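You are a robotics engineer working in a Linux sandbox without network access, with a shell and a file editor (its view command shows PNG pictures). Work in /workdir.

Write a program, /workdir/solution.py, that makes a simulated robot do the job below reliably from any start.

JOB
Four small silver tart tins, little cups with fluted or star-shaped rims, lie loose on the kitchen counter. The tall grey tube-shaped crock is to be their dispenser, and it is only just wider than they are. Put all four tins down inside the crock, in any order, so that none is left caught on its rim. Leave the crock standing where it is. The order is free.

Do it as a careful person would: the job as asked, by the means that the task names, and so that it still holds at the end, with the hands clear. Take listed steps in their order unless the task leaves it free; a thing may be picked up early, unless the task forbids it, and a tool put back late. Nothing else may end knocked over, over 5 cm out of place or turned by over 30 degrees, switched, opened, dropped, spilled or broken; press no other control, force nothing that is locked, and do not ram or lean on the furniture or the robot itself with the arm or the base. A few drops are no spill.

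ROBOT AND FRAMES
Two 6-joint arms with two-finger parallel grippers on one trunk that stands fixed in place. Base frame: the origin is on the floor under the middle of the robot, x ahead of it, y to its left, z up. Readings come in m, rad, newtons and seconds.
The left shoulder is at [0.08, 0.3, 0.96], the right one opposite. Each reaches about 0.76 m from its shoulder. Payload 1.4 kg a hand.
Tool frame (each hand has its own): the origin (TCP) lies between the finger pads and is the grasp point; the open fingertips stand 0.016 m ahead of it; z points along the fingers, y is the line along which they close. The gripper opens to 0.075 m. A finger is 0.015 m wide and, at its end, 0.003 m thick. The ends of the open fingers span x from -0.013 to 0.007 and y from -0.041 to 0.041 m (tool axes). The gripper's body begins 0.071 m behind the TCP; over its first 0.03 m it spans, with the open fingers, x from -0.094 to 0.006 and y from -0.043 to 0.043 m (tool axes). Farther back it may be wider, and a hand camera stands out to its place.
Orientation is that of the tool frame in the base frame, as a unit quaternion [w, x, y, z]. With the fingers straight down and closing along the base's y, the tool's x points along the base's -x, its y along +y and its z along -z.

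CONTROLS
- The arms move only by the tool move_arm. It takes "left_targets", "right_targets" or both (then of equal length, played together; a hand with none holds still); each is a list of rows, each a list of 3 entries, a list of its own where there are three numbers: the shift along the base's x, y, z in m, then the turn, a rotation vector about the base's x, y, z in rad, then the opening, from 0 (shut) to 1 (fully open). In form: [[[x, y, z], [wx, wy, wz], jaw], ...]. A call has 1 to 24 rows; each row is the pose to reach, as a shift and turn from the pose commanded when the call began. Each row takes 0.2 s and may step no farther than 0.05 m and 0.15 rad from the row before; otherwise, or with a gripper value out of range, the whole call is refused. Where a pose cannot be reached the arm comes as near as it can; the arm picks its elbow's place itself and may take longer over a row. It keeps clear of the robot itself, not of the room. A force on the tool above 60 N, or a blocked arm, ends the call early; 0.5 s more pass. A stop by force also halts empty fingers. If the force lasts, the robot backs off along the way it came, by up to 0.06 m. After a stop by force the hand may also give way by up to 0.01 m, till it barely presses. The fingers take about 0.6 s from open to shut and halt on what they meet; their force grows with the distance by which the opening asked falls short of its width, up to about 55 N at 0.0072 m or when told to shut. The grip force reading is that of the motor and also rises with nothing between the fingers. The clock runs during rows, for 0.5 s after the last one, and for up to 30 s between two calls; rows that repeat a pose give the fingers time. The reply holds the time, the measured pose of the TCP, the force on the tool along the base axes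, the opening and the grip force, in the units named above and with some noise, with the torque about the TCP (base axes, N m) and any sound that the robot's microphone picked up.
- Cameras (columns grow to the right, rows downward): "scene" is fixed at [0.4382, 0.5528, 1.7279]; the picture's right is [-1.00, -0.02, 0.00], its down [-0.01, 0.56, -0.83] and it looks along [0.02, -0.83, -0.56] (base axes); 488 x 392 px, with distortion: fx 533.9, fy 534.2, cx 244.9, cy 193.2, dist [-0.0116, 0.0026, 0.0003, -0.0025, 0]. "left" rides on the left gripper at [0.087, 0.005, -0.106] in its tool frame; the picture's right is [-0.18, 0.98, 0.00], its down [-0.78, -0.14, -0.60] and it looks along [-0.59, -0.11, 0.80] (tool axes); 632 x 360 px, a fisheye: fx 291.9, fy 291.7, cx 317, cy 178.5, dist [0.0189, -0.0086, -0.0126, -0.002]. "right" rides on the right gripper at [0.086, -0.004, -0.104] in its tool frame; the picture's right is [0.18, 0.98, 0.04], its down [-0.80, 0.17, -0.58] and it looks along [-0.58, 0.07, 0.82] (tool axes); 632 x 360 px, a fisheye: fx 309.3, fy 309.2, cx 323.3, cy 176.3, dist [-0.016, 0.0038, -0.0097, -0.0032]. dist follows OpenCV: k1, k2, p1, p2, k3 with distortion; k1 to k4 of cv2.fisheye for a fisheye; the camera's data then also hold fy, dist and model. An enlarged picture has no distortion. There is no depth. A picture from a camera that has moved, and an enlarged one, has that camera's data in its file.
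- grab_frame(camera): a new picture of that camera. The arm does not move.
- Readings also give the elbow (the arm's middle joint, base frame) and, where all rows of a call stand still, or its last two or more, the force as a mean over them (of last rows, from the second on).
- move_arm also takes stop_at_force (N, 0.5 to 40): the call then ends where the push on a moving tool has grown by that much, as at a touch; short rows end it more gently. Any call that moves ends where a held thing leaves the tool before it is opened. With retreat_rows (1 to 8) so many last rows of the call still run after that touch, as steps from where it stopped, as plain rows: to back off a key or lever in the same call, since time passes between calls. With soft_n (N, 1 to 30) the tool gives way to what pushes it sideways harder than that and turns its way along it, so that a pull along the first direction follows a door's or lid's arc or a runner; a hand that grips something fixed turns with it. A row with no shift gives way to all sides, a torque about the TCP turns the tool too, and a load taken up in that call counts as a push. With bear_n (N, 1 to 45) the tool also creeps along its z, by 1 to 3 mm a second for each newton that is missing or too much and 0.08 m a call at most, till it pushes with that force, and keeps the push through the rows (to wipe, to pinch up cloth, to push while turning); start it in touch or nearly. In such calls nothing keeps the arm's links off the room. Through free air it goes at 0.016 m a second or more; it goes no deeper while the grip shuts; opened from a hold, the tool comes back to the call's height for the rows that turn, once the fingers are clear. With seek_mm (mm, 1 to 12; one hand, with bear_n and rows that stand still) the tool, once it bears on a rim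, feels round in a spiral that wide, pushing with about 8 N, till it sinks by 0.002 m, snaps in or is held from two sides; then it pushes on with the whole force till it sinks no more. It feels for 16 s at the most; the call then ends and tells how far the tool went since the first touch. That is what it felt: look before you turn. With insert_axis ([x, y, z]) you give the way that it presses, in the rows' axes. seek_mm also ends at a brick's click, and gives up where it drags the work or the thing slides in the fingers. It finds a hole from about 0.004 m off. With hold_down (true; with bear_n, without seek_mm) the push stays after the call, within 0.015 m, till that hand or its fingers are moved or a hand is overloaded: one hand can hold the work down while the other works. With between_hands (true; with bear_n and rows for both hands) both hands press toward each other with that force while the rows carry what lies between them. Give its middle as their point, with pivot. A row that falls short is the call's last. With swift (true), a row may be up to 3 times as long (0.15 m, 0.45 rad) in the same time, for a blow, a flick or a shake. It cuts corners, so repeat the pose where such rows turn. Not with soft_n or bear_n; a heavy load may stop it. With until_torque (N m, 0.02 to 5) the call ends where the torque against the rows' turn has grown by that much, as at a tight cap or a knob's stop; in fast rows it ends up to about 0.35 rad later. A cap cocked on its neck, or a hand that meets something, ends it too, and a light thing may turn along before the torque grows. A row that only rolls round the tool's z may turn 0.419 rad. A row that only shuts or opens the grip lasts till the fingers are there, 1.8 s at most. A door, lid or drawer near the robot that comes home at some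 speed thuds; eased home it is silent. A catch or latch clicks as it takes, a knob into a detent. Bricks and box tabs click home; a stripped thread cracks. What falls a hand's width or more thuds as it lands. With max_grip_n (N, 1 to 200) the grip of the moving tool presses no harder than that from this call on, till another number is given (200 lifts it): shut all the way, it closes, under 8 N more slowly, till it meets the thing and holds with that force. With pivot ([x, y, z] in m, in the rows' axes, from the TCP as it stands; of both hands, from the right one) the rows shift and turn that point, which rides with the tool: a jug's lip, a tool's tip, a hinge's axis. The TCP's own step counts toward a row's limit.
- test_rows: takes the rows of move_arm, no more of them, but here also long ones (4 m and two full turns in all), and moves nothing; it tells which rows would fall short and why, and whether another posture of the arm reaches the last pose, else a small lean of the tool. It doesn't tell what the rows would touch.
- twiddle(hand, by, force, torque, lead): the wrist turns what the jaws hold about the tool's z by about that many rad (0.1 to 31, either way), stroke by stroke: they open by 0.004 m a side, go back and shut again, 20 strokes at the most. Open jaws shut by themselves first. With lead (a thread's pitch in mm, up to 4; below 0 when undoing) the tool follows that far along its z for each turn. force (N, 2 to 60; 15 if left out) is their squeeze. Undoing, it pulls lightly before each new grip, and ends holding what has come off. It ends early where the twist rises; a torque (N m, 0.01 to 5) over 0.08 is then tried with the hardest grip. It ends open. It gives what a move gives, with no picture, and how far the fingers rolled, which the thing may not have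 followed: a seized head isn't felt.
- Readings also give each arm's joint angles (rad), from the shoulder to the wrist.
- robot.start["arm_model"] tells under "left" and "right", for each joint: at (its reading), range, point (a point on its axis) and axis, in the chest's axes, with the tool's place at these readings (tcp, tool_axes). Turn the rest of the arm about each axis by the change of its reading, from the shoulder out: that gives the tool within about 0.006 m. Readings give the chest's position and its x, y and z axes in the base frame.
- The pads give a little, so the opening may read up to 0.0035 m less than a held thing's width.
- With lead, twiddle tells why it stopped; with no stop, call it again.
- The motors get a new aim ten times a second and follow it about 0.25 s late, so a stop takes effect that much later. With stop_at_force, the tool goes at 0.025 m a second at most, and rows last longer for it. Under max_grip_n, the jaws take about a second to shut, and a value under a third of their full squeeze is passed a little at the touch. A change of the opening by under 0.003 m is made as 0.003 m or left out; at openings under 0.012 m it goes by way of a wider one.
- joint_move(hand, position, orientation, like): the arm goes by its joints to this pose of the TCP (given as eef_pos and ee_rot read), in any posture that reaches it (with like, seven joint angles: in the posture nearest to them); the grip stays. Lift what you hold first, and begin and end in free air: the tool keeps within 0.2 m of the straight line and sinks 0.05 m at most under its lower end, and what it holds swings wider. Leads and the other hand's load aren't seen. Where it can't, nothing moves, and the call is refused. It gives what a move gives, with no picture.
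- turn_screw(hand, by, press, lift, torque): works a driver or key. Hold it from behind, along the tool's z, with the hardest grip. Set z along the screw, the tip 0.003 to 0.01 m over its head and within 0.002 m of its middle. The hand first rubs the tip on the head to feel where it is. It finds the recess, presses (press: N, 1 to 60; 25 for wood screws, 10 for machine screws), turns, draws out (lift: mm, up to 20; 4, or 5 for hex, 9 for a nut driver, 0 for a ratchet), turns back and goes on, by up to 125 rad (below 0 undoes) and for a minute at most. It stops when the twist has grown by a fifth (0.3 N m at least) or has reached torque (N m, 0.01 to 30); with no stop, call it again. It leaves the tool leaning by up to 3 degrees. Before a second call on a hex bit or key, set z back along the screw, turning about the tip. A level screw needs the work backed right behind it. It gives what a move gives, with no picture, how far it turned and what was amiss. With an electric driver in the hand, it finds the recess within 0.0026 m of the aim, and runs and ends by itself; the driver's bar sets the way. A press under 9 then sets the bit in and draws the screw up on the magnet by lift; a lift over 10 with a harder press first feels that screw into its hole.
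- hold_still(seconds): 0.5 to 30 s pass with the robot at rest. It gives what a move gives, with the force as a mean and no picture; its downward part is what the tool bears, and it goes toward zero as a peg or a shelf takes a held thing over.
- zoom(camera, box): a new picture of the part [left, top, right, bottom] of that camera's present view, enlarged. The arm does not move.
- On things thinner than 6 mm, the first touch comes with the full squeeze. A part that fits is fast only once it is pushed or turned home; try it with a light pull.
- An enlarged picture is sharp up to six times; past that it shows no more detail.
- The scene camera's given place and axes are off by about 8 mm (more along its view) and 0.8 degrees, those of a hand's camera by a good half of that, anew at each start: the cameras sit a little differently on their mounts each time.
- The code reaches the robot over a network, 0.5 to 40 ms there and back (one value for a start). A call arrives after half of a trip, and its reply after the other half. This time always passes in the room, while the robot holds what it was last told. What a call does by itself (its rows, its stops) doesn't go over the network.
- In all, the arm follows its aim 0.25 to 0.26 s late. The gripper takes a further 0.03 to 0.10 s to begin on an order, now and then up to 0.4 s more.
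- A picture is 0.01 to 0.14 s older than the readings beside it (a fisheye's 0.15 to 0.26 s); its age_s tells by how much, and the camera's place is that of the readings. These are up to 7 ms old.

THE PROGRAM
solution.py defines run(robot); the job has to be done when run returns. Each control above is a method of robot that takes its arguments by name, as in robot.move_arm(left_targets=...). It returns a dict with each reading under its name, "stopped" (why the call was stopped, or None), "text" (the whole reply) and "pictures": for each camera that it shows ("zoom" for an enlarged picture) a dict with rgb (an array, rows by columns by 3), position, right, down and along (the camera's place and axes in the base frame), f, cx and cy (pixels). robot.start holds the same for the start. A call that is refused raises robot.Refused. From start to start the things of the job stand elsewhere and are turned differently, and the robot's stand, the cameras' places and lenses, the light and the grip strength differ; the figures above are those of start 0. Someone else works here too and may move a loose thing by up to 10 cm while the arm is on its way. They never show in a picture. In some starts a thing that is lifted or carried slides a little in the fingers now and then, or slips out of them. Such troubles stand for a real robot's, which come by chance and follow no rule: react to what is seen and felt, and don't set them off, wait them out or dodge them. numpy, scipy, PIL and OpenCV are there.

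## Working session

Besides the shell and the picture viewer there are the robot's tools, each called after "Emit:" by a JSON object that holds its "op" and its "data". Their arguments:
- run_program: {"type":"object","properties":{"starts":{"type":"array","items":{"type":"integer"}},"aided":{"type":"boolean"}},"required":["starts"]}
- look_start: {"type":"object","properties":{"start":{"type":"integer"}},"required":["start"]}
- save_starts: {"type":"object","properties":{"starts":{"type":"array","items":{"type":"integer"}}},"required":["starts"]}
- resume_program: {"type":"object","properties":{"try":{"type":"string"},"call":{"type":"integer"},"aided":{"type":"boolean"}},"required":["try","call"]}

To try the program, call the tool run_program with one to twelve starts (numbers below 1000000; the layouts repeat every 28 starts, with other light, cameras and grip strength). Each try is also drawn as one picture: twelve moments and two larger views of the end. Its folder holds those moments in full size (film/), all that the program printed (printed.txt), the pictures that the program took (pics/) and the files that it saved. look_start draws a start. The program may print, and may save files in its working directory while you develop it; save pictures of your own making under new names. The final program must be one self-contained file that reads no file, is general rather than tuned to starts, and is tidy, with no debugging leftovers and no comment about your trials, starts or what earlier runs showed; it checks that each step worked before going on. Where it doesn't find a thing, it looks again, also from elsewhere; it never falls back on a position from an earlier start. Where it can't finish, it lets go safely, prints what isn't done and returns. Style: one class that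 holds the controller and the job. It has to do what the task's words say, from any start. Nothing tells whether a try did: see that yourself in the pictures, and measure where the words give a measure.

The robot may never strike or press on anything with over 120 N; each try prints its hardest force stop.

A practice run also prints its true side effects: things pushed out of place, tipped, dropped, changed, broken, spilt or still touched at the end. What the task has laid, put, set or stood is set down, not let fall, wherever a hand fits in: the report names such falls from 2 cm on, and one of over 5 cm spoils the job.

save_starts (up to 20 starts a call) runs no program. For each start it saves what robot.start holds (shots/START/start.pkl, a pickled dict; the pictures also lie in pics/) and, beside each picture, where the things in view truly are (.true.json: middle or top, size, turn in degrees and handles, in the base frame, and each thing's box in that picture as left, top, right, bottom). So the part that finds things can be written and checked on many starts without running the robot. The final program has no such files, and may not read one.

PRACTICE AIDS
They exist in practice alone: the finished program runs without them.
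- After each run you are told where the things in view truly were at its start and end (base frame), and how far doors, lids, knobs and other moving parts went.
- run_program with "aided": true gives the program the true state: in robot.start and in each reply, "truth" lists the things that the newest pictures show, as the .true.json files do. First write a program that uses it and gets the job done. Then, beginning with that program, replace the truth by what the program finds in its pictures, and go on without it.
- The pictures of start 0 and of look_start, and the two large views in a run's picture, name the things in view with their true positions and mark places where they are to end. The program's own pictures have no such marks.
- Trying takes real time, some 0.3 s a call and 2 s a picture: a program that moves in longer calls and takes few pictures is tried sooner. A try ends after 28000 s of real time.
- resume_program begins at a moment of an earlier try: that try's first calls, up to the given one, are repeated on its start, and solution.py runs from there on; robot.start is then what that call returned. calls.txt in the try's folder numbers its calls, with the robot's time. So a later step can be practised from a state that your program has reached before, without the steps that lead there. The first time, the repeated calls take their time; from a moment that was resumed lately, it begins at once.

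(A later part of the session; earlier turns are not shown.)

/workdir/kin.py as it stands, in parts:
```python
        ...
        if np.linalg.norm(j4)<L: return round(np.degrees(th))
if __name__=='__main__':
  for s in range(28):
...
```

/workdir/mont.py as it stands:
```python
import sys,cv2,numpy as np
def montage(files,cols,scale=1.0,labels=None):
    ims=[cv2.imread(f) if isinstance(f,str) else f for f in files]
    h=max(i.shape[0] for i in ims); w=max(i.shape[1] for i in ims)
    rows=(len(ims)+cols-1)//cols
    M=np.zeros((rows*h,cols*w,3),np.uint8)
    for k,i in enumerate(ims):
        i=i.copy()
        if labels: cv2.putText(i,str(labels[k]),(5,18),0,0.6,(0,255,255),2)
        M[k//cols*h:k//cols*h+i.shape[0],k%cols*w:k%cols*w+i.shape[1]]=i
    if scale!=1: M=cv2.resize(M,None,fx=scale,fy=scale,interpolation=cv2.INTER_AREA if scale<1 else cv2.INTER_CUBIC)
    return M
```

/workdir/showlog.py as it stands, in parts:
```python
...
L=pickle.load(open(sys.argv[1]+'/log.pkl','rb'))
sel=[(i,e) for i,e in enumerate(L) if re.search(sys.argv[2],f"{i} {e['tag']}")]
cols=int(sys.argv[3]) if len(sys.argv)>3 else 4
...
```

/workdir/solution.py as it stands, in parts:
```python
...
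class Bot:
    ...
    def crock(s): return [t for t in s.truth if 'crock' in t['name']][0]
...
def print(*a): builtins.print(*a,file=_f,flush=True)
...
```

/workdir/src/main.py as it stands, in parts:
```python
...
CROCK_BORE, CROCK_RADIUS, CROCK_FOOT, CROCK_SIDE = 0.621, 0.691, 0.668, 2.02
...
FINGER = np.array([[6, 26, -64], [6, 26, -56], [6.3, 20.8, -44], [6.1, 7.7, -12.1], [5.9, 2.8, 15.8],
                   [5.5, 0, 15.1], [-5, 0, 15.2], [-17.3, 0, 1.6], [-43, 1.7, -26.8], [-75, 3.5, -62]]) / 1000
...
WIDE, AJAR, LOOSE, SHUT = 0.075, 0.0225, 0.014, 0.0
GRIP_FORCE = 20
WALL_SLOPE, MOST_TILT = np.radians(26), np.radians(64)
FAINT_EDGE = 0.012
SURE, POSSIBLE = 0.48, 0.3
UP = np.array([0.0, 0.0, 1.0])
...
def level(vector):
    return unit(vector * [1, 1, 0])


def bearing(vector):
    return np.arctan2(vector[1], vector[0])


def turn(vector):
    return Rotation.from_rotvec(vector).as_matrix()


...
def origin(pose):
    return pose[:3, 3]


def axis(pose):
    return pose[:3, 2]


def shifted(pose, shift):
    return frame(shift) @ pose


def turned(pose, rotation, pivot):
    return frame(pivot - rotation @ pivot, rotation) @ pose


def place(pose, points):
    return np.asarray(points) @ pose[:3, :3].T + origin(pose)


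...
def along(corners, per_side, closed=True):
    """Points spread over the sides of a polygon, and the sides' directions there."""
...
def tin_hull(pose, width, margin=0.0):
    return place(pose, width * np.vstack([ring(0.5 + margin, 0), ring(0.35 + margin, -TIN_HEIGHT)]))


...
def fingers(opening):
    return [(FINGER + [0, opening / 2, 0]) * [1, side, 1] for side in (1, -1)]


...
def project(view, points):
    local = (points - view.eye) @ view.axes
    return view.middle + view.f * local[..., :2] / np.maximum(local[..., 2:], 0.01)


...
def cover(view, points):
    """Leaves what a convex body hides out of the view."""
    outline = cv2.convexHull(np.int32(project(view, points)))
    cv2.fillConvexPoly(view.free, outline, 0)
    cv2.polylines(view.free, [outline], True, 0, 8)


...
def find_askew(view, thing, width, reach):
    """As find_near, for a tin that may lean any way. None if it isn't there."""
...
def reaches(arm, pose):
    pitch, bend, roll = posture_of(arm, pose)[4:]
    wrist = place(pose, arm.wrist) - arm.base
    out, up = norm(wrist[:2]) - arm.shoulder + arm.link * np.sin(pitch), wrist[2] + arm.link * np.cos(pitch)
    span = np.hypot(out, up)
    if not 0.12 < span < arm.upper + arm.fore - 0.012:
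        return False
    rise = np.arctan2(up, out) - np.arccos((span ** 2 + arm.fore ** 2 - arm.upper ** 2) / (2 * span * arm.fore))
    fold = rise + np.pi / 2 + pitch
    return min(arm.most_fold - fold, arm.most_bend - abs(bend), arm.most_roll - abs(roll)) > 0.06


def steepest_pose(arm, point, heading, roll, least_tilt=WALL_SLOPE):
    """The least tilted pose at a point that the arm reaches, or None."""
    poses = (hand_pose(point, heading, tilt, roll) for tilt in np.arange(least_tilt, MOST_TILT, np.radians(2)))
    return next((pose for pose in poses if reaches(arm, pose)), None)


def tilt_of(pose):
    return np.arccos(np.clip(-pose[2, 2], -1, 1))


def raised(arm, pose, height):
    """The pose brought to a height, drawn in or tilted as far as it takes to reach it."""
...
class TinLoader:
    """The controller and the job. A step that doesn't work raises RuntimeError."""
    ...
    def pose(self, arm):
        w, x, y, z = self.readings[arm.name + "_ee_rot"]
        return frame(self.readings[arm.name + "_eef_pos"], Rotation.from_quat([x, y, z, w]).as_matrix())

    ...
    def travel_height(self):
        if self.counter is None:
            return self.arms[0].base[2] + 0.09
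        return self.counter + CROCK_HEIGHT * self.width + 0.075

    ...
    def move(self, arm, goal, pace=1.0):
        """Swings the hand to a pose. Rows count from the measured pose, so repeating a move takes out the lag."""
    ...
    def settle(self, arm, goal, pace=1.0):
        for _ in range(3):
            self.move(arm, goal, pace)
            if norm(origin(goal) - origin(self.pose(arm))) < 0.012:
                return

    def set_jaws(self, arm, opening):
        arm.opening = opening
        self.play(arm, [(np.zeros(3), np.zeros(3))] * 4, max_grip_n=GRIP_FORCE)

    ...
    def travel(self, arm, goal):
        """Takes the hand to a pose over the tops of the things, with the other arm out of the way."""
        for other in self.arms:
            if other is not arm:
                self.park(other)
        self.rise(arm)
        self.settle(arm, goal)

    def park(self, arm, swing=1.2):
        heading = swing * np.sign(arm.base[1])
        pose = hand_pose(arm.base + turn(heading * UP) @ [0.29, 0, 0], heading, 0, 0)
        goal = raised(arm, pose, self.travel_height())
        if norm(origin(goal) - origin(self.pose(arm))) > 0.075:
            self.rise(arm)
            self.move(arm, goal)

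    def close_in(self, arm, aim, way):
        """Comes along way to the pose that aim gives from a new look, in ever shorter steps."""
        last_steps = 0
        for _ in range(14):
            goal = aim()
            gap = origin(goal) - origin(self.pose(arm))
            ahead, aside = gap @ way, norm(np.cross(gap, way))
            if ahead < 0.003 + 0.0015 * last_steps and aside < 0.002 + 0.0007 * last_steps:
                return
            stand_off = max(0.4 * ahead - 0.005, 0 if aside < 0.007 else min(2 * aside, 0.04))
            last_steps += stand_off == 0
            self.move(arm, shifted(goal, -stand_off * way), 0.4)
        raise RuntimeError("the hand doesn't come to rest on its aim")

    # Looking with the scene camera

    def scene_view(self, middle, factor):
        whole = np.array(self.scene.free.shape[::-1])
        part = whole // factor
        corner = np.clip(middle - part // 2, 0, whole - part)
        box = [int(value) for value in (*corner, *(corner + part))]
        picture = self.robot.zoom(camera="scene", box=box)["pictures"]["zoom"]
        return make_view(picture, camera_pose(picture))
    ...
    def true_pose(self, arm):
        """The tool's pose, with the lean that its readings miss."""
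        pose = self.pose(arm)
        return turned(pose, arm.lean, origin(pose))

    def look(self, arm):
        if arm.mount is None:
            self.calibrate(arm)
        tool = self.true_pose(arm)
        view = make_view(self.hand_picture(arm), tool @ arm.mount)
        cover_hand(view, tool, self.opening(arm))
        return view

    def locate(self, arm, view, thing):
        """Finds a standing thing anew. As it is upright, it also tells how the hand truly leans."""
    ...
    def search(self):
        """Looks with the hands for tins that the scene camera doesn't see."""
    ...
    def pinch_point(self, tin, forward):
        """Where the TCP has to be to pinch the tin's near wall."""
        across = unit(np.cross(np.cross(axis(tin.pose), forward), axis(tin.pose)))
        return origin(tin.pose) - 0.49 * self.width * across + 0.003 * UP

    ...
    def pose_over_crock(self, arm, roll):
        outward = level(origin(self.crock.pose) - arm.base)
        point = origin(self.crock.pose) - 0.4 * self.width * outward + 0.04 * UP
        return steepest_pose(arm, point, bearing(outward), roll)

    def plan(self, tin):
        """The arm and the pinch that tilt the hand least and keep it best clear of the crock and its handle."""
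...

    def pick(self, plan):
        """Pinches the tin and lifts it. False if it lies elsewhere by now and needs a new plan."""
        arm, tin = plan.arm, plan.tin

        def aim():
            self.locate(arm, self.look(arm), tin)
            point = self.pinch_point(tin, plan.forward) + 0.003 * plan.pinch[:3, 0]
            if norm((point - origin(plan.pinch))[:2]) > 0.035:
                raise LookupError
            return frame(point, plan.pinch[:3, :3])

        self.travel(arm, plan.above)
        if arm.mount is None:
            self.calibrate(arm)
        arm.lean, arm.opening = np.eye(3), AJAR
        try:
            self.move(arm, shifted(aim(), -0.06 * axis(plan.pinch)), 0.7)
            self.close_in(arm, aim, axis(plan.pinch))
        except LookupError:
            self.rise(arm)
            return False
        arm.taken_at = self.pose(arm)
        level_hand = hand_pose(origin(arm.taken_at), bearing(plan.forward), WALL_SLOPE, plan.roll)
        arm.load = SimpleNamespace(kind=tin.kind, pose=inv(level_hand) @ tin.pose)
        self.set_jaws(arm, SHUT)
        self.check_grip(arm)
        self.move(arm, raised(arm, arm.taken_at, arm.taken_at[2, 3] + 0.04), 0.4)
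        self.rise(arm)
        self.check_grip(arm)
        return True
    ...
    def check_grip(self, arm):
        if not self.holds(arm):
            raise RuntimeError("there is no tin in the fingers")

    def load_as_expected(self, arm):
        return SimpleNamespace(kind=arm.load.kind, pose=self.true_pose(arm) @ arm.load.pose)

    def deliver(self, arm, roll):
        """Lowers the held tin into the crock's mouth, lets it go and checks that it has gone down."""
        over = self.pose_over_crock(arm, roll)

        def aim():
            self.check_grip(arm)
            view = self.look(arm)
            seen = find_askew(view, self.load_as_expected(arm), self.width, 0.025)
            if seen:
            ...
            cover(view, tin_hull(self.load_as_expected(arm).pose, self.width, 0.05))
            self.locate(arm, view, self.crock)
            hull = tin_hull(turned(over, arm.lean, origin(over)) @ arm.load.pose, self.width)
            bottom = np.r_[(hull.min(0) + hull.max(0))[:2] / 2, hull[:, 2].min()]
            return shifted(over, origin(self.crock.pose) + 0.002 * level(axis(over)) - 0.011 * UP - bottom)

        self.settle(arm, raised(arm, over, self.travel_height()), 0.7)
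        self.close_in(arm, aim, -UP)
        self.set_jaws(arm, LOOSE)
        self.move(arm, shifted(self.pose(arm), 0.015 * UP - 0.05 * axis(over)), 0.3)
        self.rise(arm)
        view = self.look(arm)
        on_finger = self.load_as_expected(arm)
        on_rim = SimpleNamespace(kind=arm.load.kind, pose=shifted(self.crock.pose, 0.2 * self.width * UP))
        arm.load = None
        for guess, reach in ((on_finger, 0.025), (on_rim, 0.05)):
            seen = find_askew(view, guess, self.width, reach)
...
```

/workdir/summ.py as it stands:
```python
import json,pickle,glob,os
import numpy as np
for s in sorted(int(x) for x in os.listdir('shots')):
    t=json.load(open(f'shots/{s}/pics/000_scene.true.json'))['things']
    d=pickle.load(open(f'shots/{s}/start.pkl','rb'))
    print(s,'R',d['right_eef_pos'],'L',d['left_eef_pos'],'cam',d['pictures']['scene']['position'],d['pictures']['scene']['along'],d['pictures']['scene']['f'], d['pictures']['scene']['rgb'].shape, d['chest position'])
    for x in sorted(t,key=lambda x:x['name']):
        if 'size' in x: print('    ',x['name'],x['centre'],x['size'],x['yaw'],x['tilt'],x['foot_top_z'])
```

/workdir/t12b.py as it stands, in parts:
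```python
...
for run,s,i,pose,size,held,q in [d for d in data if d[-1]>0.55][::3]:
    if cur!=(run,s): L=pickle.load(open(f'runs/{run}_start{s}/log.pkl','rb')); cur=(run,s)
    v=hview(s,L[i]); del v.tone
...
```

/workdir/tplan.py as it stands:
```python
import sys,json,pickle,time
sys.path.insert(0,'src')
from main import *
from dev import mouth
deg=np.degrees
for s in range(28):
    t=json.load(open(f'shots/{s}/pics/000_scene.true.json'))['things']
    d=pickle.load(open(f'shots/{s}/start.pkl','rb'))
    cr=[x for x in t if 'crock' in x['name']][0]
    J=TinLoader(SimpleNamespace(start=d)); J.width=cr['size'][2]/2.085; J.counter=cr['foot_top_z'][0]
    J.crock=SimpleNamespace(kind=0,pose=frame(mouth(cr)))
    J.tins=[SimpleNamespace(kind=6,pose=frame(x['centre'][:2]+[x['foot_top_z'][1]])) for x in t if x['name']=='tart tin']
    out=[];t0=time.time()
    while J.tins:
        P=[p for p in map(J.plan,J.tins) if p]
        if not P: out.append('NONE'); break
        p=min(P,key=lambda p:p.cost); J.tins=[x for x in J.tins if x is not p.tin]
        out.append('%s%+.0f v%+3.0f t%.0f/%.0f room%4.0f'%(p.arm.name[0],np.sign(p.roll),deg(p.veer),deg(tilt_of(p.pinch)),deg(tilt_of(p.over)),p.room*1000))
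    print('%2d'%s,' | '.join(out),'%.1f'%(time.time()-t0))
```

```bash
cd /workdir && python3 - <<'E'
s=open('src/main.py').read()
def rep(a,b):
    global s
    assert s.count(a)==1,(s.count(a),a); s=s.replace(a,b)
rep("WALL_SLOPE, MOST_TILT = np.radians(26), np.radians(64)","WALL_SLOPE, MOST_TILT = np.radians(26), np.radians(71)")
rep("arm.upper + arm.fore - 0.012:","arm.upper + arm.fore - np.interp(-pitch, (0.9, 1.15), (0.012, 0.003)):")
a=s.index("    def close_in("); b=s.index("    # Looking with the scene")
s=s[:a]+'''    def close_in(self, arm, aim, way):
        """Comes along way, in ever shorter steps, to the pose that aim gives anew each time. False if it gives none."""
        last_steps = 0
        for _ in range(14):
            goal = aim()
            if goal is None:
                return False
            gap = origin(goal) - origin(self.pose(arm))
            ahead, aside = gap @ way, norm(np.cross(gap, way))
            if ahead < 0.003 + 0.0015 * last_steps and aside < 0.0025 + 0.0007 * last_steps:
                return True
            stand_off = max(0.5 * ahead - 0.008, 0 if aside < 0.007 else 0.025)
            last_steps += stand_off == 0
            self.move(arm, shifted(goal, -stand_off * way), 0.4)
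        raise RuntimeError("the hand doesn't come to rest on its aim")

'''+s[b:]
a=s.index("    def pick("); b=s.index("        arm.taken_at = self.pose(arm)")
s=s[:a]+'''    def pick(self, plan):
        """Pinches the tin and lifts it. False if it lies elsewhere by now and needs a new plan."""
        arm, tin, goal = plan.arm, plan.tin, plan.pinch

        def aim():
            nonlocal goal
            self.locate(arm, self.look(arm), tin)
            point = self.pinch_point(tin, plan.forward) + 0.003 * goal[:3, 0]
            goal = steepest_pose(arm, point, bearing(plan.forward), plan.roll, tilt_of(goal))
            return goal if norm((point - origin(plan.pinch))[:2]) < 0.035 else None

        self.travel(arm, plan.above)
        arm.lean, arm.opening = np.eye(3), AJAR
        if aim() is None:
            return False
        self.move(arm, shifted(goal, -0.06 * axis(goal)), 0.7)
        if not self.close_in(arm, aim, axis(goal)):
            return False
'''+s[b:]
a=s.index("        def aim():\n            self.check_grip(arm)"); b=s.index("        self.set_jaws(arm, LOOSE)")
s=s[:a]+'''        def aim():
            nonlocal over
            self.check_grip(arm)
            view = self.look(arm)
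            seen = find_askew(view, self.load_as_expected(arm), self.width, 0.025)
            if seen:
                arm.load.pose = inv(self.true_pose(arm)) @ seen.pose
            cover(view, tin_hull(self.load_as_expected(arm).pose, self.width, 0.05))
            self.locate(arm, view, self.crock)
            over = steepest_pose(arm, self.release_point(arm, over), bearing(axis(over)), roll, tilt_of(over))
            return over

        self.settle(arm, raised(arm, over, self.travel_height()), 0.7)
        if not self.close_in(arm, aim, -UP):
            raise RuntimeError("the crock is out of reach")
'''+s[b:]
rep('''    def deliver(self, arm, roll):''','''    def release_point(self, arm, pose):
        """Where the TCP has to be for the tin to hang amid the mouth, as deep as the opening fingers allow."""
        tool = turned(pose, arm.lean, origin(pose))
        tin, mouth = tool @ arm.load.pose, origin(self.crock.pose)
        hanging = turned(tin, turn(np.cross(axis(tin), UP)), place(tool, [0, 0, FINGER[:, 2].max()]))
        tool = shifted(tool, mouth + 0.003 * level(axis(tool)) - origin(hanging))
        outline = place(tool, np.vstack([along(finger, 12, False)[0] for finger in fingers(LOOSE + 0.003)])) - mouth
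        out = norm(outline[:, :2], axis=1)
        over_rim = (out > CROCK_BORE * self.width - 0.002) & (out < CROCK_RADIUS * self.width + 0.004)
        return origin(tool) + (0.002 - outline[over_rim, 2].min(initial=0.01)) * UP

    def deliver(self, arm, roll):''')
rep("point = origin(self.crock.pose) - 0.4 * self.width * outward + 0.04 * UP","point = origin(self.crock.pose) - 0.45 * self.width * outward + 0.035 * UP")
open('src/main.py','w').write(s)
E
python3 tplan.py | sed -n '7p;21p;24p'; cat > mk.sh <<'E'
cat src/main.py src/wrap.py $1 > solution.py
E
sh mk.sh; python3 summ.py | grep -A7 -E '^(3|31) ' | cut -c1-120
```

```text
 6 l+1 v +0 t26/36 room 205 | l-1 v +0 t32/36 room  73 | l+1 v+15 t26/36 room  95 | l-1 v+30 t58/36 room  86 1.4
20 l+1 v +0 t26/44 room 164 | l-1 v +0 t36/44 room  74 | l-1 v+30 t60/44 room  62 | r-1 v+15 t66/68 room  50 1.2
23 l+1 v +0 t26/36 room  93 | l+1 v +0 t26/36 room 137 | l+1 v +0 t26/36 room 120 | r-1 v +0 t38/60 room  74 1.2
3 R [0.298, -0.2418, 0.8841] L [0.3954, 0.3009, 0.8856] cam [ 0.7063 -0.8783  1.8211] [-0.2474  0.7315 -0.6354] 539.2 (3
     tart tin [0.444, -0.162, 0.905] [0.07, 0.07, 0.021] -33.0 0 [0.895, 0.916]
     tart tin [0.579, -0.17, 0.905] [0.07, 0.07, 0.021] 169.0 0 [0.895, 0.916]
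     tart tin [0.46, 0.162, 0.905] [0.07, 0.07, 0.021] 96.0 0 [0.895, 0.916]
     tart tin [0.431, 0.04, 0.905] [0.07, 0.07, 0.021] -169.0 0 [0.895, 0.916]
     utensil crock [0.59, 0.037, 0.968] [0.097, 0.139, 0.146] 99.0 0 [0.895, 1.04]
4 R [0.3977, -0.3002, 0.8854] L [0.3963, 0.3005, 0.8862] cam [ 0.6141 -0.6764  2.0214] [-0.1121  0.5783 -0.8081] 555.6 (
     tart tin [0.536, -0.094, 0.846] [0.063, 0.063, 0.019] 35.0 0 [0.837, 0.856]
--
31 R [0.2983, -0.2418, 0.8842] L [0.3959, 0.2976, 0.8863] cam [0.5791 0.5406 1.7375] [-0.2042 -0.5844 -0.7853] 528.6 (39
     tart tin [0.444, -0.162, 0.905] [0.07, 0.07, 0.021] -33.0 0 [0.895, 0.916]
     tart tin [0.579, -0.17, 0.905] [0.07, 0.07, 0.021] 169.0 0 [0.895, 0.916]
     tart tin [0.46, 0.162, 0.905] [0.07, 0.07, 0.021] 96.0 0 [0.895, 0.916]
     tart tin [0.431, 0.04, 0.905] [0.07, 0.07, 0.021] -169.0 0 [0.895, 0.916]
     utensil crock [0.59, 0.037, 0.968] [0.097, 0.139, 0.146] 99.0 0 [0.895, 1.04]
32 R [0.397, -0.3029, 0.8842] L [0.3968, 0.2987, 0.8855] cam [ 0.8015 -0.6105  1.5325] [-0.3652  0.7219 -0.5878] 524.0 (
     tart tin [0.536, -0.094, 0.846] [0.063, 0.063, 0.019] 35.0 0 [0.837, 0.856]
```

Emit:
{"op": "run_program", "data": {"starts": [1,2,5], "aided": true}}

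```text
start 1: the program ran to its end; ended at 303 s after 249 calls; force stops 0; side effects: none; picture: runs/008_start1/film.png
truly, at the start (base frame, m): tart tin middle [0.527, -0.212, 0.888], turned 25.0 degrees; utensil crock middle [0.548, -0.066, 0.95], turned 2.0 degrees; tart tin middle [0.636, -0.227, 0.888], turned 102.0 degrees; tart tin middle [0.482, 0.074, 0.888], turned -137.0 degrees; tart tin middle [0.415, -0.049, 0.888], turned -75.0 degrees; candle drawer middle [0.564, 0.001, 0.756], slid to 0.0 (shut 0.0, open 0.348)
truly, at the end (base frame, m): tart tin middle [0.548, -0.044, 0.905], turned 46.0 degrees; utensil crock middle [0.548, -0.066, 0.95], turned 2.0 degrees; tart tin middle [0.55, -0.045, 0.925], turned -141.0 degrees; tart tin middle [0.549, -0.044, 0.896], turned -87.0 degrees
truly, parts that move: candle drawer slides from 0 (shut) to 348 (open) mm: 0 at the start, 0 to 0 on the way, 0 at the end; paper towel roll turns from 0 (shut) to 360 (open) degrees: 0 at the start, 0 to 0 on the way, 0 at the end; drinking water tap turns from 0 (shut) to 50 (open) degrees: -0 at the start, -0 to -0 on the way, -0 at the end; faucet spout turns from 0 (shut) to 92 (open) degrees: 0 at the start, 0 to 0 on the way, 0 at the end; hot tap turns from 0 (shut) to 70 (open) degrees: 0 at the start, 0 to 0 on the way, 0 at the end
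Trouble at 56 s: the tin hasn't gone down into the crock
Trouble at 100 s: the tin hasn't gone down into the crock
Trouble at 146 s: the tin hasn't gone down into the crock
Not done: 1 of 4 tins were seen to go into the crock; no other was found.
time 303 cpu 93 pics 143

start 2: the program ran to its end; ended at 248 s after 192 calls; force stops 0; side effects: none; picture: runs/008_start2/film.png
truly, at the start (base frame, m): tart tin middle [0.557, -0.084, 0.854], turned -7.0 degrees; utensil crock middle [0.606, 0.038, 0.91], turned -92.0 degrees; tart tin middle [0.601, -0.183, 0.854], turned -19.0 degrees; tart tin middle [0.44, 0.166, 0.854], turned 118.0 degrees; tart tin middle [0.412, -0.03, 0.854], turned 99.0 degrees; candle drawer middle [0.559, 0.019, 0.729], slid to 0.0 (shut 0.0, open 0.333); drinking water tap middle [0.793, -0.397, 0.896], turned to -0.0 degrees (shut 0.0, open 50.0); faucet spout middle [0.781, -0.533, 0.912], turned to 0.0 degrees (shut 0.0, open 92.0)
truly, at the end (base frame, m): tart tin middle [0.628, 0.034, 0.888], turned 3.0 degrees; utensil crock middle [0.606, 0.038, 0.91], turned -91.0 degrees; tart tin middle [0.624, 0.034, 0.879], turned -6.0 degrees; tart tin middle [0.624, 0.033, 0.87], turned 130.0 degrees; tart tin middle [0.624, 0.034, 0.861], turned 130.0 degrees
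truly, parts that move: candle drawer slides from 0 (shut) to 333 (open) mm: 0 at the start, 0 to 0 on the way, 0 at the end; drinking water tap turns from 0 (shut) to 50 (open) degrees: -0 at the start, -0 to -0 on the way, -0 at the end; faucet spout turns from 0 (shut) to 92 (open) degrees: 0 at the start, 0 to 0 on the way, 0 at the end; hot tap turns from 0 (shut) to 70 (open) degrees: 0 at the start, 0 to 0 on the way, 0 at the end
Trouble at 80 s: the tin hasn't gone down into the crock
Trouble at 160 s: the tin hasn't gone down into the crock
Not done: 2 of 4 tins were seen to go into the crock; no other was found.
time 248 cpu 70 pics 102

start 5: the program ran to its end; ended at 301 s after 235 calls; force stops 0; side effects: none; picture: runs/008_start5/film.png
truly, at the start (base frame, m): tart tin middle [0.568, -0.171, 0.885], turned 173.0 degrees; utensil crock middle [0.657, -0.016, 0.944], turned -113.0 degrees; tart tin middle [0.687, -0.135, 0.885], turned -140.0 degrees; tart tin middle [0.543, 0.157, 0.885], turned -13.0 degrees; tart tin middle [0.454, -0.051, 0.885], turned 35.0 degrees; candle drawer middle [0.586, 0.007, 0.756], slid to 0.0 (shut 0.0, open 0.343)
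truly, at the end (base frame, m): tart tin middle [0.675, -0.025, 0.892], turned 121.0 degrees; utensil crock middle [0.657, -0.016, 0.944], turned -113.0 degrees; tart tin middle [0.676, -0.024, 0.92], turned -136.0 degrees; tart tin middle [0.675, -0.025, 0.902], turned -11.0 degrees; tart tin middle [0.674, -0.025, 0.911], turned 34.0 degrees
truly, parts that move: candle drawer slides from 0 (shut) to 343 (open) mm: 0 at the start, 0 to 0 on the way, 0 at the end; drinking water tap turns from 0 (shut) to 50 (open) degrees: -0 at the start, -0 to -0 on the way, -0 at the end; paper towel roll turns from 0 (shut) to 360 (open) degrees: -0 at the start, -0 to -0 on the way, -0 at the end; faucet spout turns from 0 (shut) to 92 (open) degrees: 0 at the start, 0 to 0 on the way, 0 at the end; hot tap turns from 0 (shut) to 70 (open) degrees: 0 at the start, 0 to 0 on the way, 0 at the end
Trouble at 94 s: the tin hasn't gone down into the crock
Trouble at 157 s: the tin isn't where it was
Trouble at 204 s: the tin hasn't gone down into the crock
Not done: 2 of 4 tins were seen to go into the crock; no other was found.
time 301 cpu 79 pics 126
```

```bash
cd /workdir && cat > show.py <<'E'
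import sys,pickle,re
sys.path.insert(0,'src')
from main import *
from mont import montage
def load(d):
    L=pickle.load(open(d+'/log.pkl','rb'))
    return L
def pic(e):
    p=dict(e['pic']); p['rgb']=cv2.imdecode(p['jpg'],1)[...,::-1]; return p
def drawfits(e,fits=None,least=0.3):
    p=pic(e); im=p['rgb'][...,::-1].copy(); v=SimpleNamespace(eye=np.zeros(3),axes=np.eye(3),f=p['f'],middle=np.array([p['cx'],p['cy']])); done=[]
    for kind,q,P,w in sorted(e['fits'] if fits is None else fits,key=lambda f:-f[1]):
        if q<least or any(k==kind and norm(origin(P)-o)<0.03 for k,o in done): continue
        done.append((kind,origin(P)))
        E=(crock_edges if kind==0 else partial(tin_edges,kind))(place(inv(P),[0,0,0])/w)
        for x in project(v,place(P,E[:,1]*w)): cv2.circle(im,(int(x[0]*8),int(x[1]*8)),9,(0,255,0) if q>SURE else (0,0,255),-1,cv2.LINE_AA,3)
        c=project(v,origin(P)); cv2.putText(im,'%d %.2f'%(kind,q),(int(c[0])-30,int(c[1])),0,0.7,(255,0,255),2)
    return im
if __name__=='__main__':
    ims=[];labels=[]
    cols=int(sys.argv[1])
    for d,rx in zip(sys.argv[2::2],sys.argv[3::2]):
        for i,e in enumerate(load('runs/'+d)):
            if re.search(rx,f"{i} {e['tag']}"): ims.append(drawfits(e)); labels.append(f"{d[9:]}: {i} {e['tag']}")
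    M=montage(ims,cols,1,labels); k=min(1,1800/M.shape[1])
    cv2.imwrite('v/z.jpg',cv2.resize(M,None,fx=k,fy=k,interpolation=cv2.INTER_AREA))
E
head -75 runs/008_start1/out.txt | cut -c1-190; python3 show.py 5 008_start1 'z:deliver$' 008_start2 'z:deliver$' 008_start5 'z:deliver$'
```

```text
  t=1.9 park/rise left n=7 d=[-10, 0, 159] rot=11 at [384, 301, 1045] err [-1, 1, -5] F [-0.2, -0.4, -2.0] open 0.075 
  t=4.9 survey/park left n=12 d=[-219, 269, 5] rot=69 at [166, 573, 1053] err [1, 3, 3] F [1.5, 1.7, 0.7] open 0.075 
  t=6.8 park/rise right n=7 d=[-10, 0, 165] rot=9 at [297, -297, 1046] err [0, 0, -4] F [-1.0, 0.0, -1.9] open 0.075 
  t=9.7 survey/park right n=12 d=[-132, -273, 4] rot=69 at [165, -570, 1053] err [0, 1, 4] F [-1.3, 3.6, -2.4] open 0.075 
  t=23.1 measure/travel right n=17 d=[183, 195, 96] rot=107 at [349, -377, 1146] err [1, -2, -4] F [-1.5, 0.3, -4.4] open 0.075 
  t=26.2 measure/travel right n=13 d=[-13, 211, 72] rot=75 at [335, -166, 1219] err [-2, 0, 1] F [0.3, -0.3, 0.8] open 0.075 
 pic 18 LOC kind 0 q 0.83 [540, -51, 1037] err [-8, -6, 15] lean [-1.2  1.5  0. ] 
  t=28.1 measure/travel right n=6 d=[126, 64, -118] rot=1 at [458, -101, 1110] err [-2, 0, 8] F [-0.7, 1.3, 1.0] open 0.075 
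 pic 19 LOC kind 0 q 0.86 [543, -49, 1035] err [-4, -4, 13] lean [-1.   1.4  0. ] 
MEASURE 0.06576386040238086 0.8984067894211228 0.06792855541389527 0.06348109559205686 0.06906474820143885 0.878
SURVEY 20 [(0, 0.85, [546, -76, 1035]), (6, 0.73, [527, -231, 918]), (10, 0.69, [630, -245, 918]), (5, 0.65, [486, 31, 918]), (6, 0.68, [423, -81, 918])] glimpses [[217, 453, 918], [487, 6, 
PICK right kind 6 [423, -81, 918] roll -90 tilt 26 heading 31 cost 0.00
  t=30.3 pick/travel right n=5 d=[-97, -17, 0] rot=23 at [366, -121, 1103] err [4, -2, -7] F [-1.6, -2.2, -3.3] open 0.075 
 pic 20 LOC kind 6 q 0.77 [410, -64, 910] err [-5, -15, 12] lean [-4.6  2.4  0. ] 
  t=32.2 pick right n=6 d=[-4, 24, -136] rot=0 at [362, -96, 972] err [0, 1, 5] F [1.1, -0.8, 1.5] open 0.022 
 pic 21 LOC kind 6 q 0.71 [410, -52, 909] err [-5, -3, 11] lean [-3.   2.6  0. ] 
  t=33.7 pick/close_in right n=4 d=[13, 19, -36] rot=1 at [373, -76, 936] err [-1, 1, 0] F [0.6, -1.2, 1.4] open 0.022 
 pic 22 LOC kind 6 q 0.72 [411, -48, 908] err [-4, 1, 10] lean [-2.7  2.5  0. ] 
  t=35.0 pick/close_in right n=3 d=[10, 7, -19] rot=0 at [382, -68, 917] err [-1, 1, 0] F [-0.4, -0.6, 1.9] open 0.022 
 pic 23 LOC kind 6 q 0.66 [412, -48, 908] err [-3, 1, 10] lean [-1.9  2.1  0.1] 
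  t=36.0 pick/close_in right n=2 d=[4, 1, -5] rot=0 at [385, -67, 910] err [-1, 0, -1] F [-0.6, 0.2, 1.5] open 0.022 
 pic 24 LOC kind 6 q 0.62 [413, -49, 908] err [-2, 0, 10] lean [-1.9  2.   0.1] 
  t=38.5 pick/set_jaws right n=4 d=[0, 0, 0] rot=0 at [388, -64, 912] err [3, 2, 2] F [-1.1, -0.1, 2.2] open 0.002 
  t=39.8 pick right n=4 d=[-3, -2, 38] rot=1 at [382, -71, 938] err [-3, -4, -12] F [-0.2, 0.0, -2.2] open 0.002 
  t=42.0 pick/rise right n=8 d=[-8, -6, 172] rot=0 at [374, -79, 1117] err [0, -2, 7] F [-3.2, -2.9, -4.6] open 0.002 
  t=43.7 deliver right n=6 d=[108, -27, -7] rot=6 at [481, -103, 1113] err [-1, 2, 3] F [-5.5, -2.4, -5.8] open 0.002 
 pic 25 LOC kind 0 q 0.59 [544, -49, 1030] err [-3, -4, 8] lean [-2.   2.6  0.1] load q 0.67 [1, -26, 18] [ 0.06 -0.43 -0.9 ] err [-1, -3, 7]
  t=45.8 deliver/close_in right n=6 d=[37, 42, -44] rot=1 at [522, -62, 1068] err [3, -1, 0] F [-8.3, -5.7, -5.8] open 0.002 
 pic 26 LOC kind 0 q 0.68 [545, -44, 1034] err [-2, 1, 12] lean [-0.8  1.6  0.1] load q 0.69 [1, -26, 17] [ 0.06 -0.43 -0.9 ] err [-2, 0, 10]
  t=47.0 deliver/close_in right n=2 d=[-2, 7, 1] rot=0 at [527, -50, 1075] err [8, 6, 5] F [-2.1, -0.8, -1.3] open 0.002 
 pic 27 LOC kind 0 q 0.74 [546, -41, 1035] err [-2, 4, 13] lean [-0.7  1.6  0.1] load q 0.71 [1, -26, 17] [ 0.06 -0.43 -0.9 ] err [-2, 2, 11]
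  t=48.3 deliver/close_in right n=3 d=[-7, -3, -4] rot=3 at [522, -52, 1058] err [1, 1, -13] F [5.7, 3.7, 0.8] open 0.002 
 pic 28 LOC kind 0 q 0.71 [542, -44, 1028] err [-5, 1, 6] lean [-0.4  1.1  0.1] load q 0.73 [0, -26, 18] [ 0.06 -0.43 -0.9 ] err [-2, 2, 12]
  t=49.6 deliver/close_in right n=3 d=[-5, -4, -18] rot=1 at [509, -60, 1043] err [-8, -4, 3] F [6.6, 4.2, 3.8] open 0.002 
 pic 29 LOC kind 0 q 0.56 [540, -46, 1026] err [-8, -1, 4] lean [-0.6  1.6  0.1] load q 0.70 [1, -26, 18] [ 0.06 -0.43 -0.9 ] err [-3, 1, 7]
  t=50.8 deliver/close_in right n=2 d=[6, 2, -7] rot=2 at [514, -57, 1033] err [0, 1, -3] F [6.7, 3.8, 3.6] open 0.002 
 pic 30 LOC kind 0 q 0.72 [544, -43, 1031] err [-3, 2, 9] lean [-0.9  2.   0.1] load q 0.76 [1, -26, 16] [ 0.06 -0.44 -0.9 ] err [-3, 0, 10]
  t=51.9 deliver/close_in right n=2 d=[5, 3, 7] rot=0 at [516, -56, 1049] err [-3, -2, 10] F [-5.9, -4.5, -4.2] open 0.002 
 pic 31 LOC kind 0 q 0.59 [542, -46, 1034] err [-5, -1, 12] lean [-1.8  2.9  0.1] load q 0.67 [0, -26, 18] [ 0.06 -0.43 -0.9 ] err [-2, 0, 7]
  t=54.5 deliver/set_jaws right n=4 d=[0, 0, 0] rot=0 at [517, -57, 1049] err [0, -1, 0] F [0.1, -0.2, -0.3] open 0.014 
  t=56.3 deliver right n=7 d=[-20, -9, 60] rot=0 at [509, -60, 1099] err [13, 6, -10] F [-3.3, -2.8, -2.8] open 0.014 
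PRINT Trouble at 56 s: the tin hasn't gone down into the crock
  t=60.0 let_go/rise left n=4 d=[-4, -9, 57] rot=14 at [161, 559, 1106] err [-1, -5, -4] F [1.0, -0.7, -1.9] open 0.075 
  t=62.0 let_go/set_jaws right n=4 d=[0, 0, 0] rot=0 at [510, -60, 1101] err [1, 0, 1] F [-2.2, -2.0, -2.9] open 0.023 
  t=62.8 survey/park right n=17 d=[-122, -431, 5] rot=105 at [510, -60, 1101] err [122, 431, -5] F [-2.0, -1.8, -1.8] open 0.023 
  t=65.5 survey/park right n=12 d=[-223, -80, 4] rot=73 at [305, -139, 1099] err [17, 1, -6] F [0.6, -1.4, -2.2] open 0.023 
SURVEY 50 [(0, 0.84, [546, -76, 1035]), (6, 0.74, [527, -231, 918]), (5, 0.68, [486, 31, 918]), (10, 0.75, [630, -245, 918])] glimpses [[-32, 466, 918], [534, -107, 918]]
PICK right kind 6 [527, -231, 918] roll 90 tilt 26 heading 8 cost 0.12
  t=75.0 pick/travel right n=17 d=[116, -67, 9] rot=106 at [314, -146, 1102] err [-106, 60, -6] F [-2.8, -2.5, -3.3] open 0.023 
  t=76.6 pick/travel right n=5 d=[35, -36, 2] rot=26 at [348, -183, 1104] err [-1, -1, 0] F [-2.6, -1.4, -2.9] open 0.023 
  t=80.1 pick/travel right n=15 d=[108, -59, 7] rot=94 at [456, -238, 1110] err [0, 4, 0] F [1.6, 1.3, 2.2] open 0.023 
 pic 50 LOC kind 6 q 0.75 [515, -203, 912] err [-12, 9, 14] lean [2.2 3.  0. ] 
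  t=82.2 pick right n=7 d=[1, 30, -141] rot=1 at [459, -210, 973] err [2, -2, 4] F [2.5, -0.8, 1.1] open 0.023 
 pic 51 LOC kind 6 q 0.66 [518, -202, 904] err [-9, 10, 6] lean [ 2.2  4.4 -0. ] 
  t=83.6 pick/close_in right n=4 d=[14, 4, -41] rot=1 at [472, -206, 932] err [-1, 0, 0] F [-5.0, -0.7, -0.2] open 0.023 
 pic 52 LOC kind 6 q 0.60 [521, -204, 902] err [-6, 8, 4] lean [ 1.8  3.7 -0. ] 
  t=84.9 pick/close_in right n=3 d=[13, 0, -20] rot=0 at [482, -205, 911] err [-3, 1, -1] F [-3.3, -0.4, 0.8] open 0.023 
 pic 53 LOC kind 6 q 0.59 [524, -205, 901] err [-3, 7, 3] lean [ 2.5  3.5 -0. ] 
  t=86.0 pick/close_in right n=2 d=[10, -1, -7] rot=1 at [492, -206, 903] err [0, 1, -1] F [0.0, 0.7, 0.3] open 0.023 
 pic 54 LOC kind 6 q 0.57 [525, -206, 903] err [-2, 6, 5] lean [ 0.3  2.5 -0. ] 
  t=88.4 pick/set_jaws right n=4 d=[0, 0, 0] rot=0 at [496, -205, 905] err [4, 1, 2] F [0.3, 0.6, 1.2] open 0.002 
  t=89.7 pick right n=4 d=[-4, -1, 38] rot=1 at [488, -206, 931] err [-4, 0, -12] F [1.2, 0.6, -2.0] open 0.002 
  t=91.8 pick/rise right n=8 d=[-10, -2, 179] rot=0 at [479, -207, 1118] err [1, 0, 8] F [-5.0, 0.1, -4.3] open 0.002 
  t=93.4 deliver right n=5 d=[3, 102, -8] rot=16 at [483, -110, 1113] err [1, -4, 3] F [-4.9, -2.5, -5.7] open 0.002 
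 pic 55 LOC kind 0 q 0.86 [540, -40, 1032] err [-7, 5, 10] lean [-0.2  1.4 -0.1] load q 0.64 [-1, 27, 18] [ 0.05  0.44 -0.89] err [-2, 7, 3]
  t=95.6 deliver/close_in right n=7 d=[30, 59, -42] rot=1 at [512, -50, 1070] err [-1, 0, 0] F [-9.9, -5.8, -6.6] open 0.002 
 pic 56 LOC kind 0 q 0.80 [541, -37, 1031] err [-6, 8, 9] lean [-0.5  1.5 -0.1] load q 0.63 [-1, 27, 17] [ 0.04  0.45 -0.89] err [-3, 8, 5]
  t=97.0 deliver/close_in right n=3 d=[2, 3, -22] rot=1 at [517, -47, 1035] err [2, 1, -13] F [5.7, 1.4, 1.7] open 0.002 
 pic 57 LOC kind 0 q 0.84 [541, -37, 1030] err [-6, 8, 8] lean [-0.6  1.6 -0.1] load q 0.68 [0, 26, 14] [ 0.01  0.44 -0.9 ] err [-5, 8, 8]
  t=98.8 deliver/set_jaws right n=4 d=[0, 0, 0] rot=0 at [517, -48, 1040] err [0, -1, 4] F [6.2, 2.9, 3.0] open 0.014 ['heard: thud']
  t=100.5 deliver right n=7 d=[-20, -9, 60] rot=0 at [509, -48, 1106] err [12, 8, 6] F [-6.6, -3.8, -6.0] open 0.014 
PRINT Trouble at 100 s: the tin hasn't gone down into the crock
  t=104.6 let_go/set_jaws right n=4 d=[0, 0, 0] rot=0 at [510, -48, 1102] err [2, 0, -4] F [2.9, 0.8, 1.1] open 0.022 
  t=108.6 survey/park right n=17 d=[-169, -474, 5] rot=29 at [332, -529, 1098] err [-9, -7, -10] F [0.1, 0.0, -1.2] open 0.022 
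  t=110.8 survey/park right n=8 d=[-176, -48, 2] rot=12 at [154, -577, 1104] err [-1, 0, 3] F [0.6, -2.5, 2.1] open 0.022 
```

View /workdir/v/z.jpg

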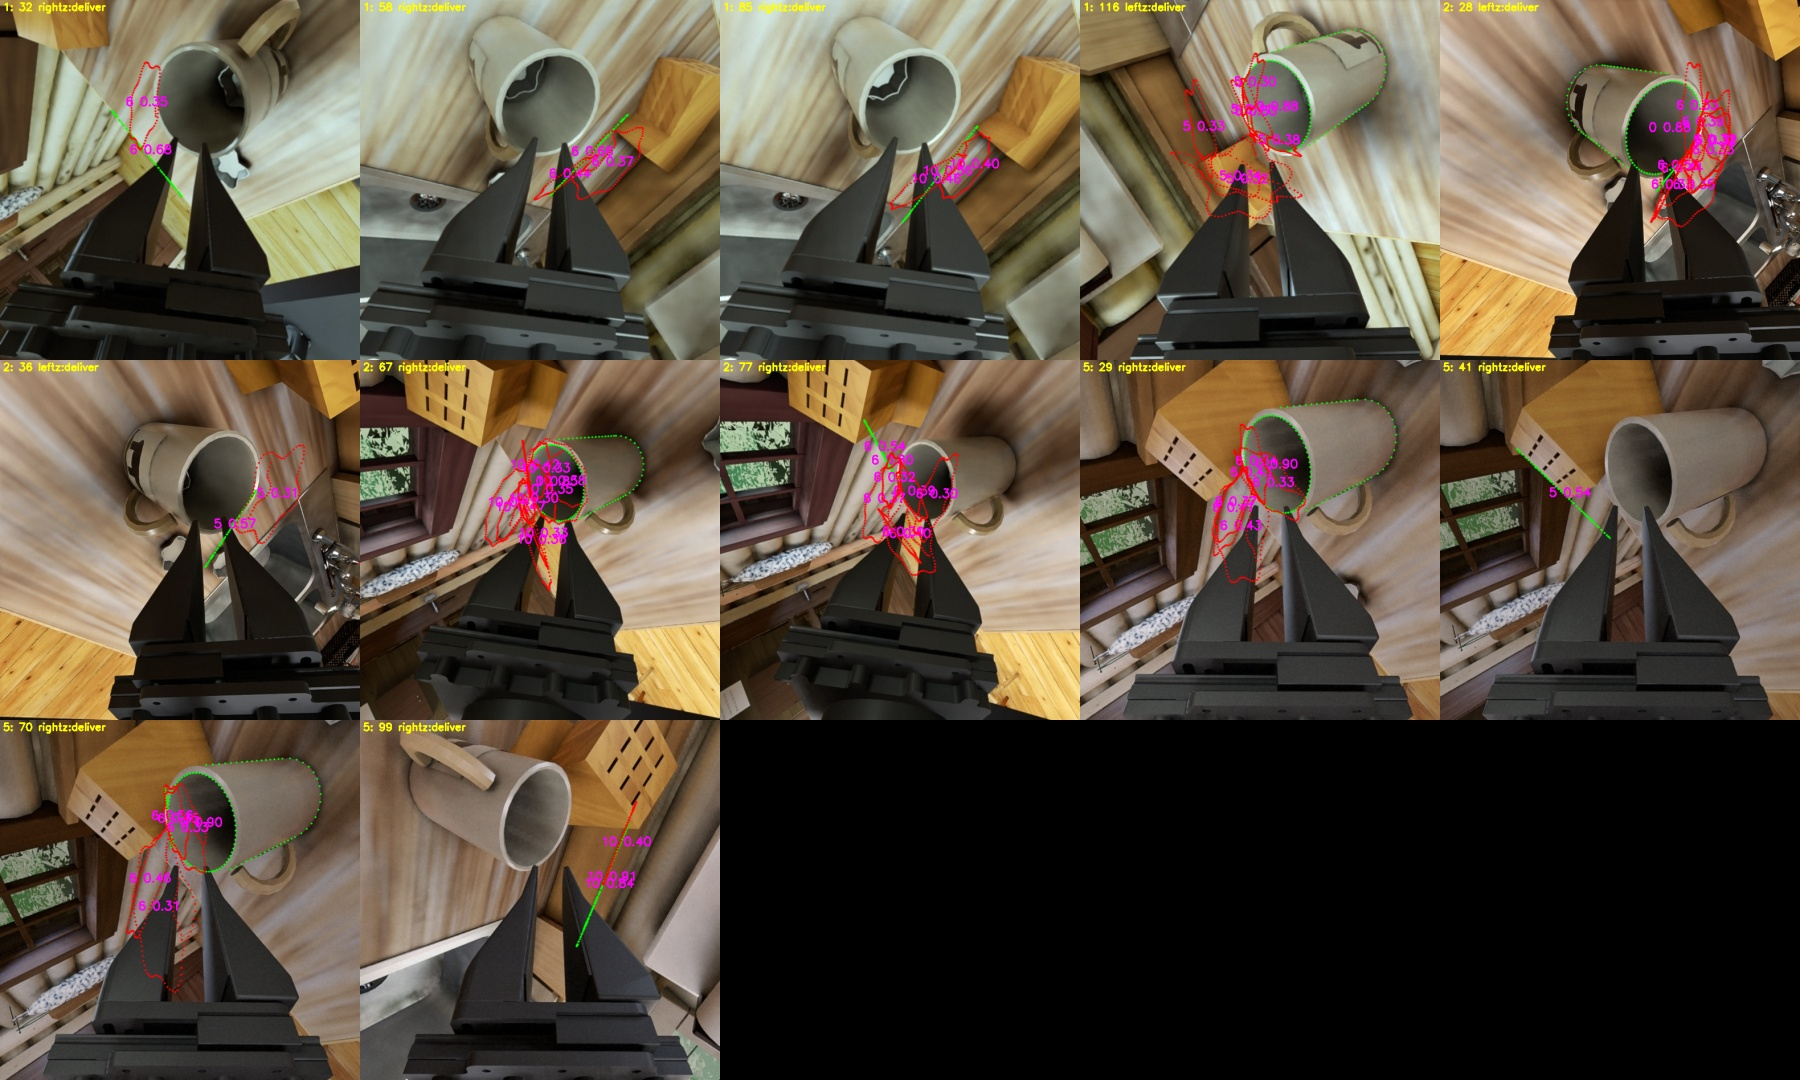

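```bash
cd /workdir && ls runs/008_start1; grep -n -E "6[0-5]\.[0-9]|7[3-6]\.[0-9]" runs/008_start1/calls.txt | cut -c1-400 | head; grep -E "err \[[^]]*[0-9]{2}" runs/008_start*/out.txt | grep " t=" | awk -F'err' '{split($2,a,"]"); gsub(/[\[,]/,"",a[1]); split(a[1],b," "); if (b[1]*b[1]+b[2]*b[2]+b[3]*b[3]>600) print}' | cut -c1-200; grep MEASURE runs/008_start*/out.txt
```

```text
calls.txt
film
film.png
log.pkl
out.txt
pics
printed.txt
solution.py
58:58 60.0 s move_arm
59:59 62.0 s move_arm
60:60 62.8 s move_arm
61:61 65.5 s move_arm
62:62 65.5 s zoom
63:63 65.5 s zoom
64:64 65.6 s zoom
65:65 65.6 s zoom
66:66 65.6 s zoom
67:67 65.7 s zoom
runs/008_start1/out.txt:  t=62.8 survey/park right n=17 d=[-122, -431, 5] rot=105 at [510, -60, 1101] err [122, 431, -5] F [-2.0, -1.8, -1.8] open 0.023 
runs/008_start1/out.txt:  t=75.0 pick/travel right n=17 d=[116, -67, 9] rot=106 at [314, -146, 1102] err [-106, 60, -6] F [-2.8, -2.5, -3.3] open 0.023 
runs/008_start1/out.txt:  t=255.9 search/travel left n=17 d=[444, -110, 1] rot=79 at [-74, 90, 1138] err [-424, 93, -2] F [-1.6, 5.6, -3.6] open 0.0138 
runs/008_start1/out.txt:  t=256.6 search/travel left n=5 d=[122, 84, 0] rot=21 at [-46, 90, 1138] err [-94, -84, 0] F [-2.0, 1.9, -2.7] open 0.014 
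runs/008_start5/out.txt:  t=152.7 pick/travel right n=17 d=[-32, -112, 2] rot=103 at [601, -100, 1087] err [17, 65, 7] F [-2.9, -1.0, -1.4] open 0.0138 
runs/008_start5/out.txt:  t=153.7 pick/travel right n=12 d=[-28, -56, 1] rot=73 at [598, -105, 1078] err [25, 51, -11] F [1.8, 1.2, 0.0] open 0.0138 
runs/008_start5/out.txt:  t=154.6 pick/travel right n=17 d=[-33, -97, 2] rot=105 at [596, -114, 1079] err [30, 88, -2] F [-1.3, -0.3, -1.7] open 0.0138 
runs/008_start5/out.txt:  t=156.3 pick/travel right n=17 d=[-30, -92, 6] rot=102 at [590, -124, 1074] err [27, 83, -5] F [3.8, 1.5, 1.5] open 0.0138 
runs/008_start1/out.txt:MEASURE 0.06576386040238086 0.8984067894211228 0.06792855541389527 0.06348109559205686 0.06906474820143885 0.878
runs/008_start2/out.txt:MEASURE 0.06305392009297793 0.8460548240136505 0.06196209364360862 0.06267270658883621 0.06282973621103118 0.845
runs/008_start5/out.txt:MEASURE 0.06645524198458835 0.8675216861976097 0.06534036842787065 0.06779773653360023 0.0657074340527578 0.875
```

```bash
cd /workdir && cat > x1.py <<'E'


def run(robot):
    class T:
        start=dict(robot.start); Refused=robot.Refused
        def move_arm(s,**kw):
            print('TEST',robot.test_rows(**kw)['text'][:900])
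            o=robot.move_arm(**kw); print([l for l in o['text'].split('\n') if not l.startswith(('left_','chest'))],o['stopped']); return o
    import pickle
    d=pickle.loads(START)
    T.start['arm_model']=d; T.start['pictures']=robot.grab_frame(camera='scene')['pictures']
    print(robot.start['right_joint angles'])
    J=TinLoader(T()); J.counter=0.8984; J.width=0.06576; J.arms[1].opening=AJAR
    J.park(J.arms[1])
E
python3 - <<'E'
import pickle
d=pickle.load(open('shots/1/start.pkl','rb'))
open('solution.py','w').write(open('src/main.py').read()+'\nSTART=%r\n'%pickle.dumps(d['arm_model'])+open('x1.py').read())
E
grep -B8 -A3 "t=255.9" runs/008_start1/out.txt | cut -c1-260
```

```text
  t=226.3 search/travel left n=9 d=[-226, -55, 24] rot=50 at [-60, 516, 1141] err [-1, -4, 0] F [-0.8, 2.6, 3.4] open 0.014 
  t=230.7 travel/park left n=9 d=[225, 54, -30] rot=49 at [159, 573, 1110] err [-6, 3, 0] F [-1.4, -1.1, -3.3] open 0.014 
  t=234.6 search/travel right n=17 d=[244, 190, 24] rot=109 at [399, -383, 1129] err [-3, 2, 3] F [-3.9, -0.2, -4.1] open 0.022 
  t=237.3 search/travel right n=11 d=[20, 233, 15] rot=68 at [420, -152, 1142] err [1, -2, -2] F [-4.5, -1.5, -5.6] open 0.022 
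  t=243.4 travel/park right n=17 d=[-90, -333, -19] rot=108 at [333, -483, 1121] err [2, 2, -1] F [3.4, -1.1, 3.0] open 0.022 
  t=246.2 travel/park right n=11 d=[-166, -86, -12] rot=68 at [166, -570, 1108] err [-1, -1, -1] F [2.0, -1.0, 1.4] open 0.022 
  t=250.1 search/travel left n=17 d=[43, -493, 19] rot=77 at [208, 79, 1130] err [6, -1, 1] F [2.4, -0.9, 2.0] open 0.014 
  t=252.6 search/travel left n=10 d=[-301, 27, 11] rot=45 at [-94, 107, 1139] err [-1, 1, -2] F [2.2, -3.0, 2.1] open 0.014 
  t=255.9 search/travel left n=17 d=[444, -110, 1] rot=79 at [-74, 90, 1138] err [-424, 93, -2] F [-1.6, 5.6, -3.6] open 0.0138 
  t=256.6 search/travel left n=5 d=[122, 84, 0] rot=21 at [-46, 90, 1138] err [-94, -84, 0] F [-2.0, 1.9, -2.7] open 0.014 
  t=260.5 search/travel left n=17 d=[487, -33, 2] rot=82 at [440, 56, 1146] err [-1, -1, 6] F [-3.6, 2.6, -2.6] open 0.014 ['the left forearm leant on something, up to 9 N']
  t=261.4 search/travel left n=2 d=[31, 24, 0] rot=6 at [469, 79, 1146] err [-2, -1, 0] F [1.0, -1.1, 2.3] open 0.014 
```

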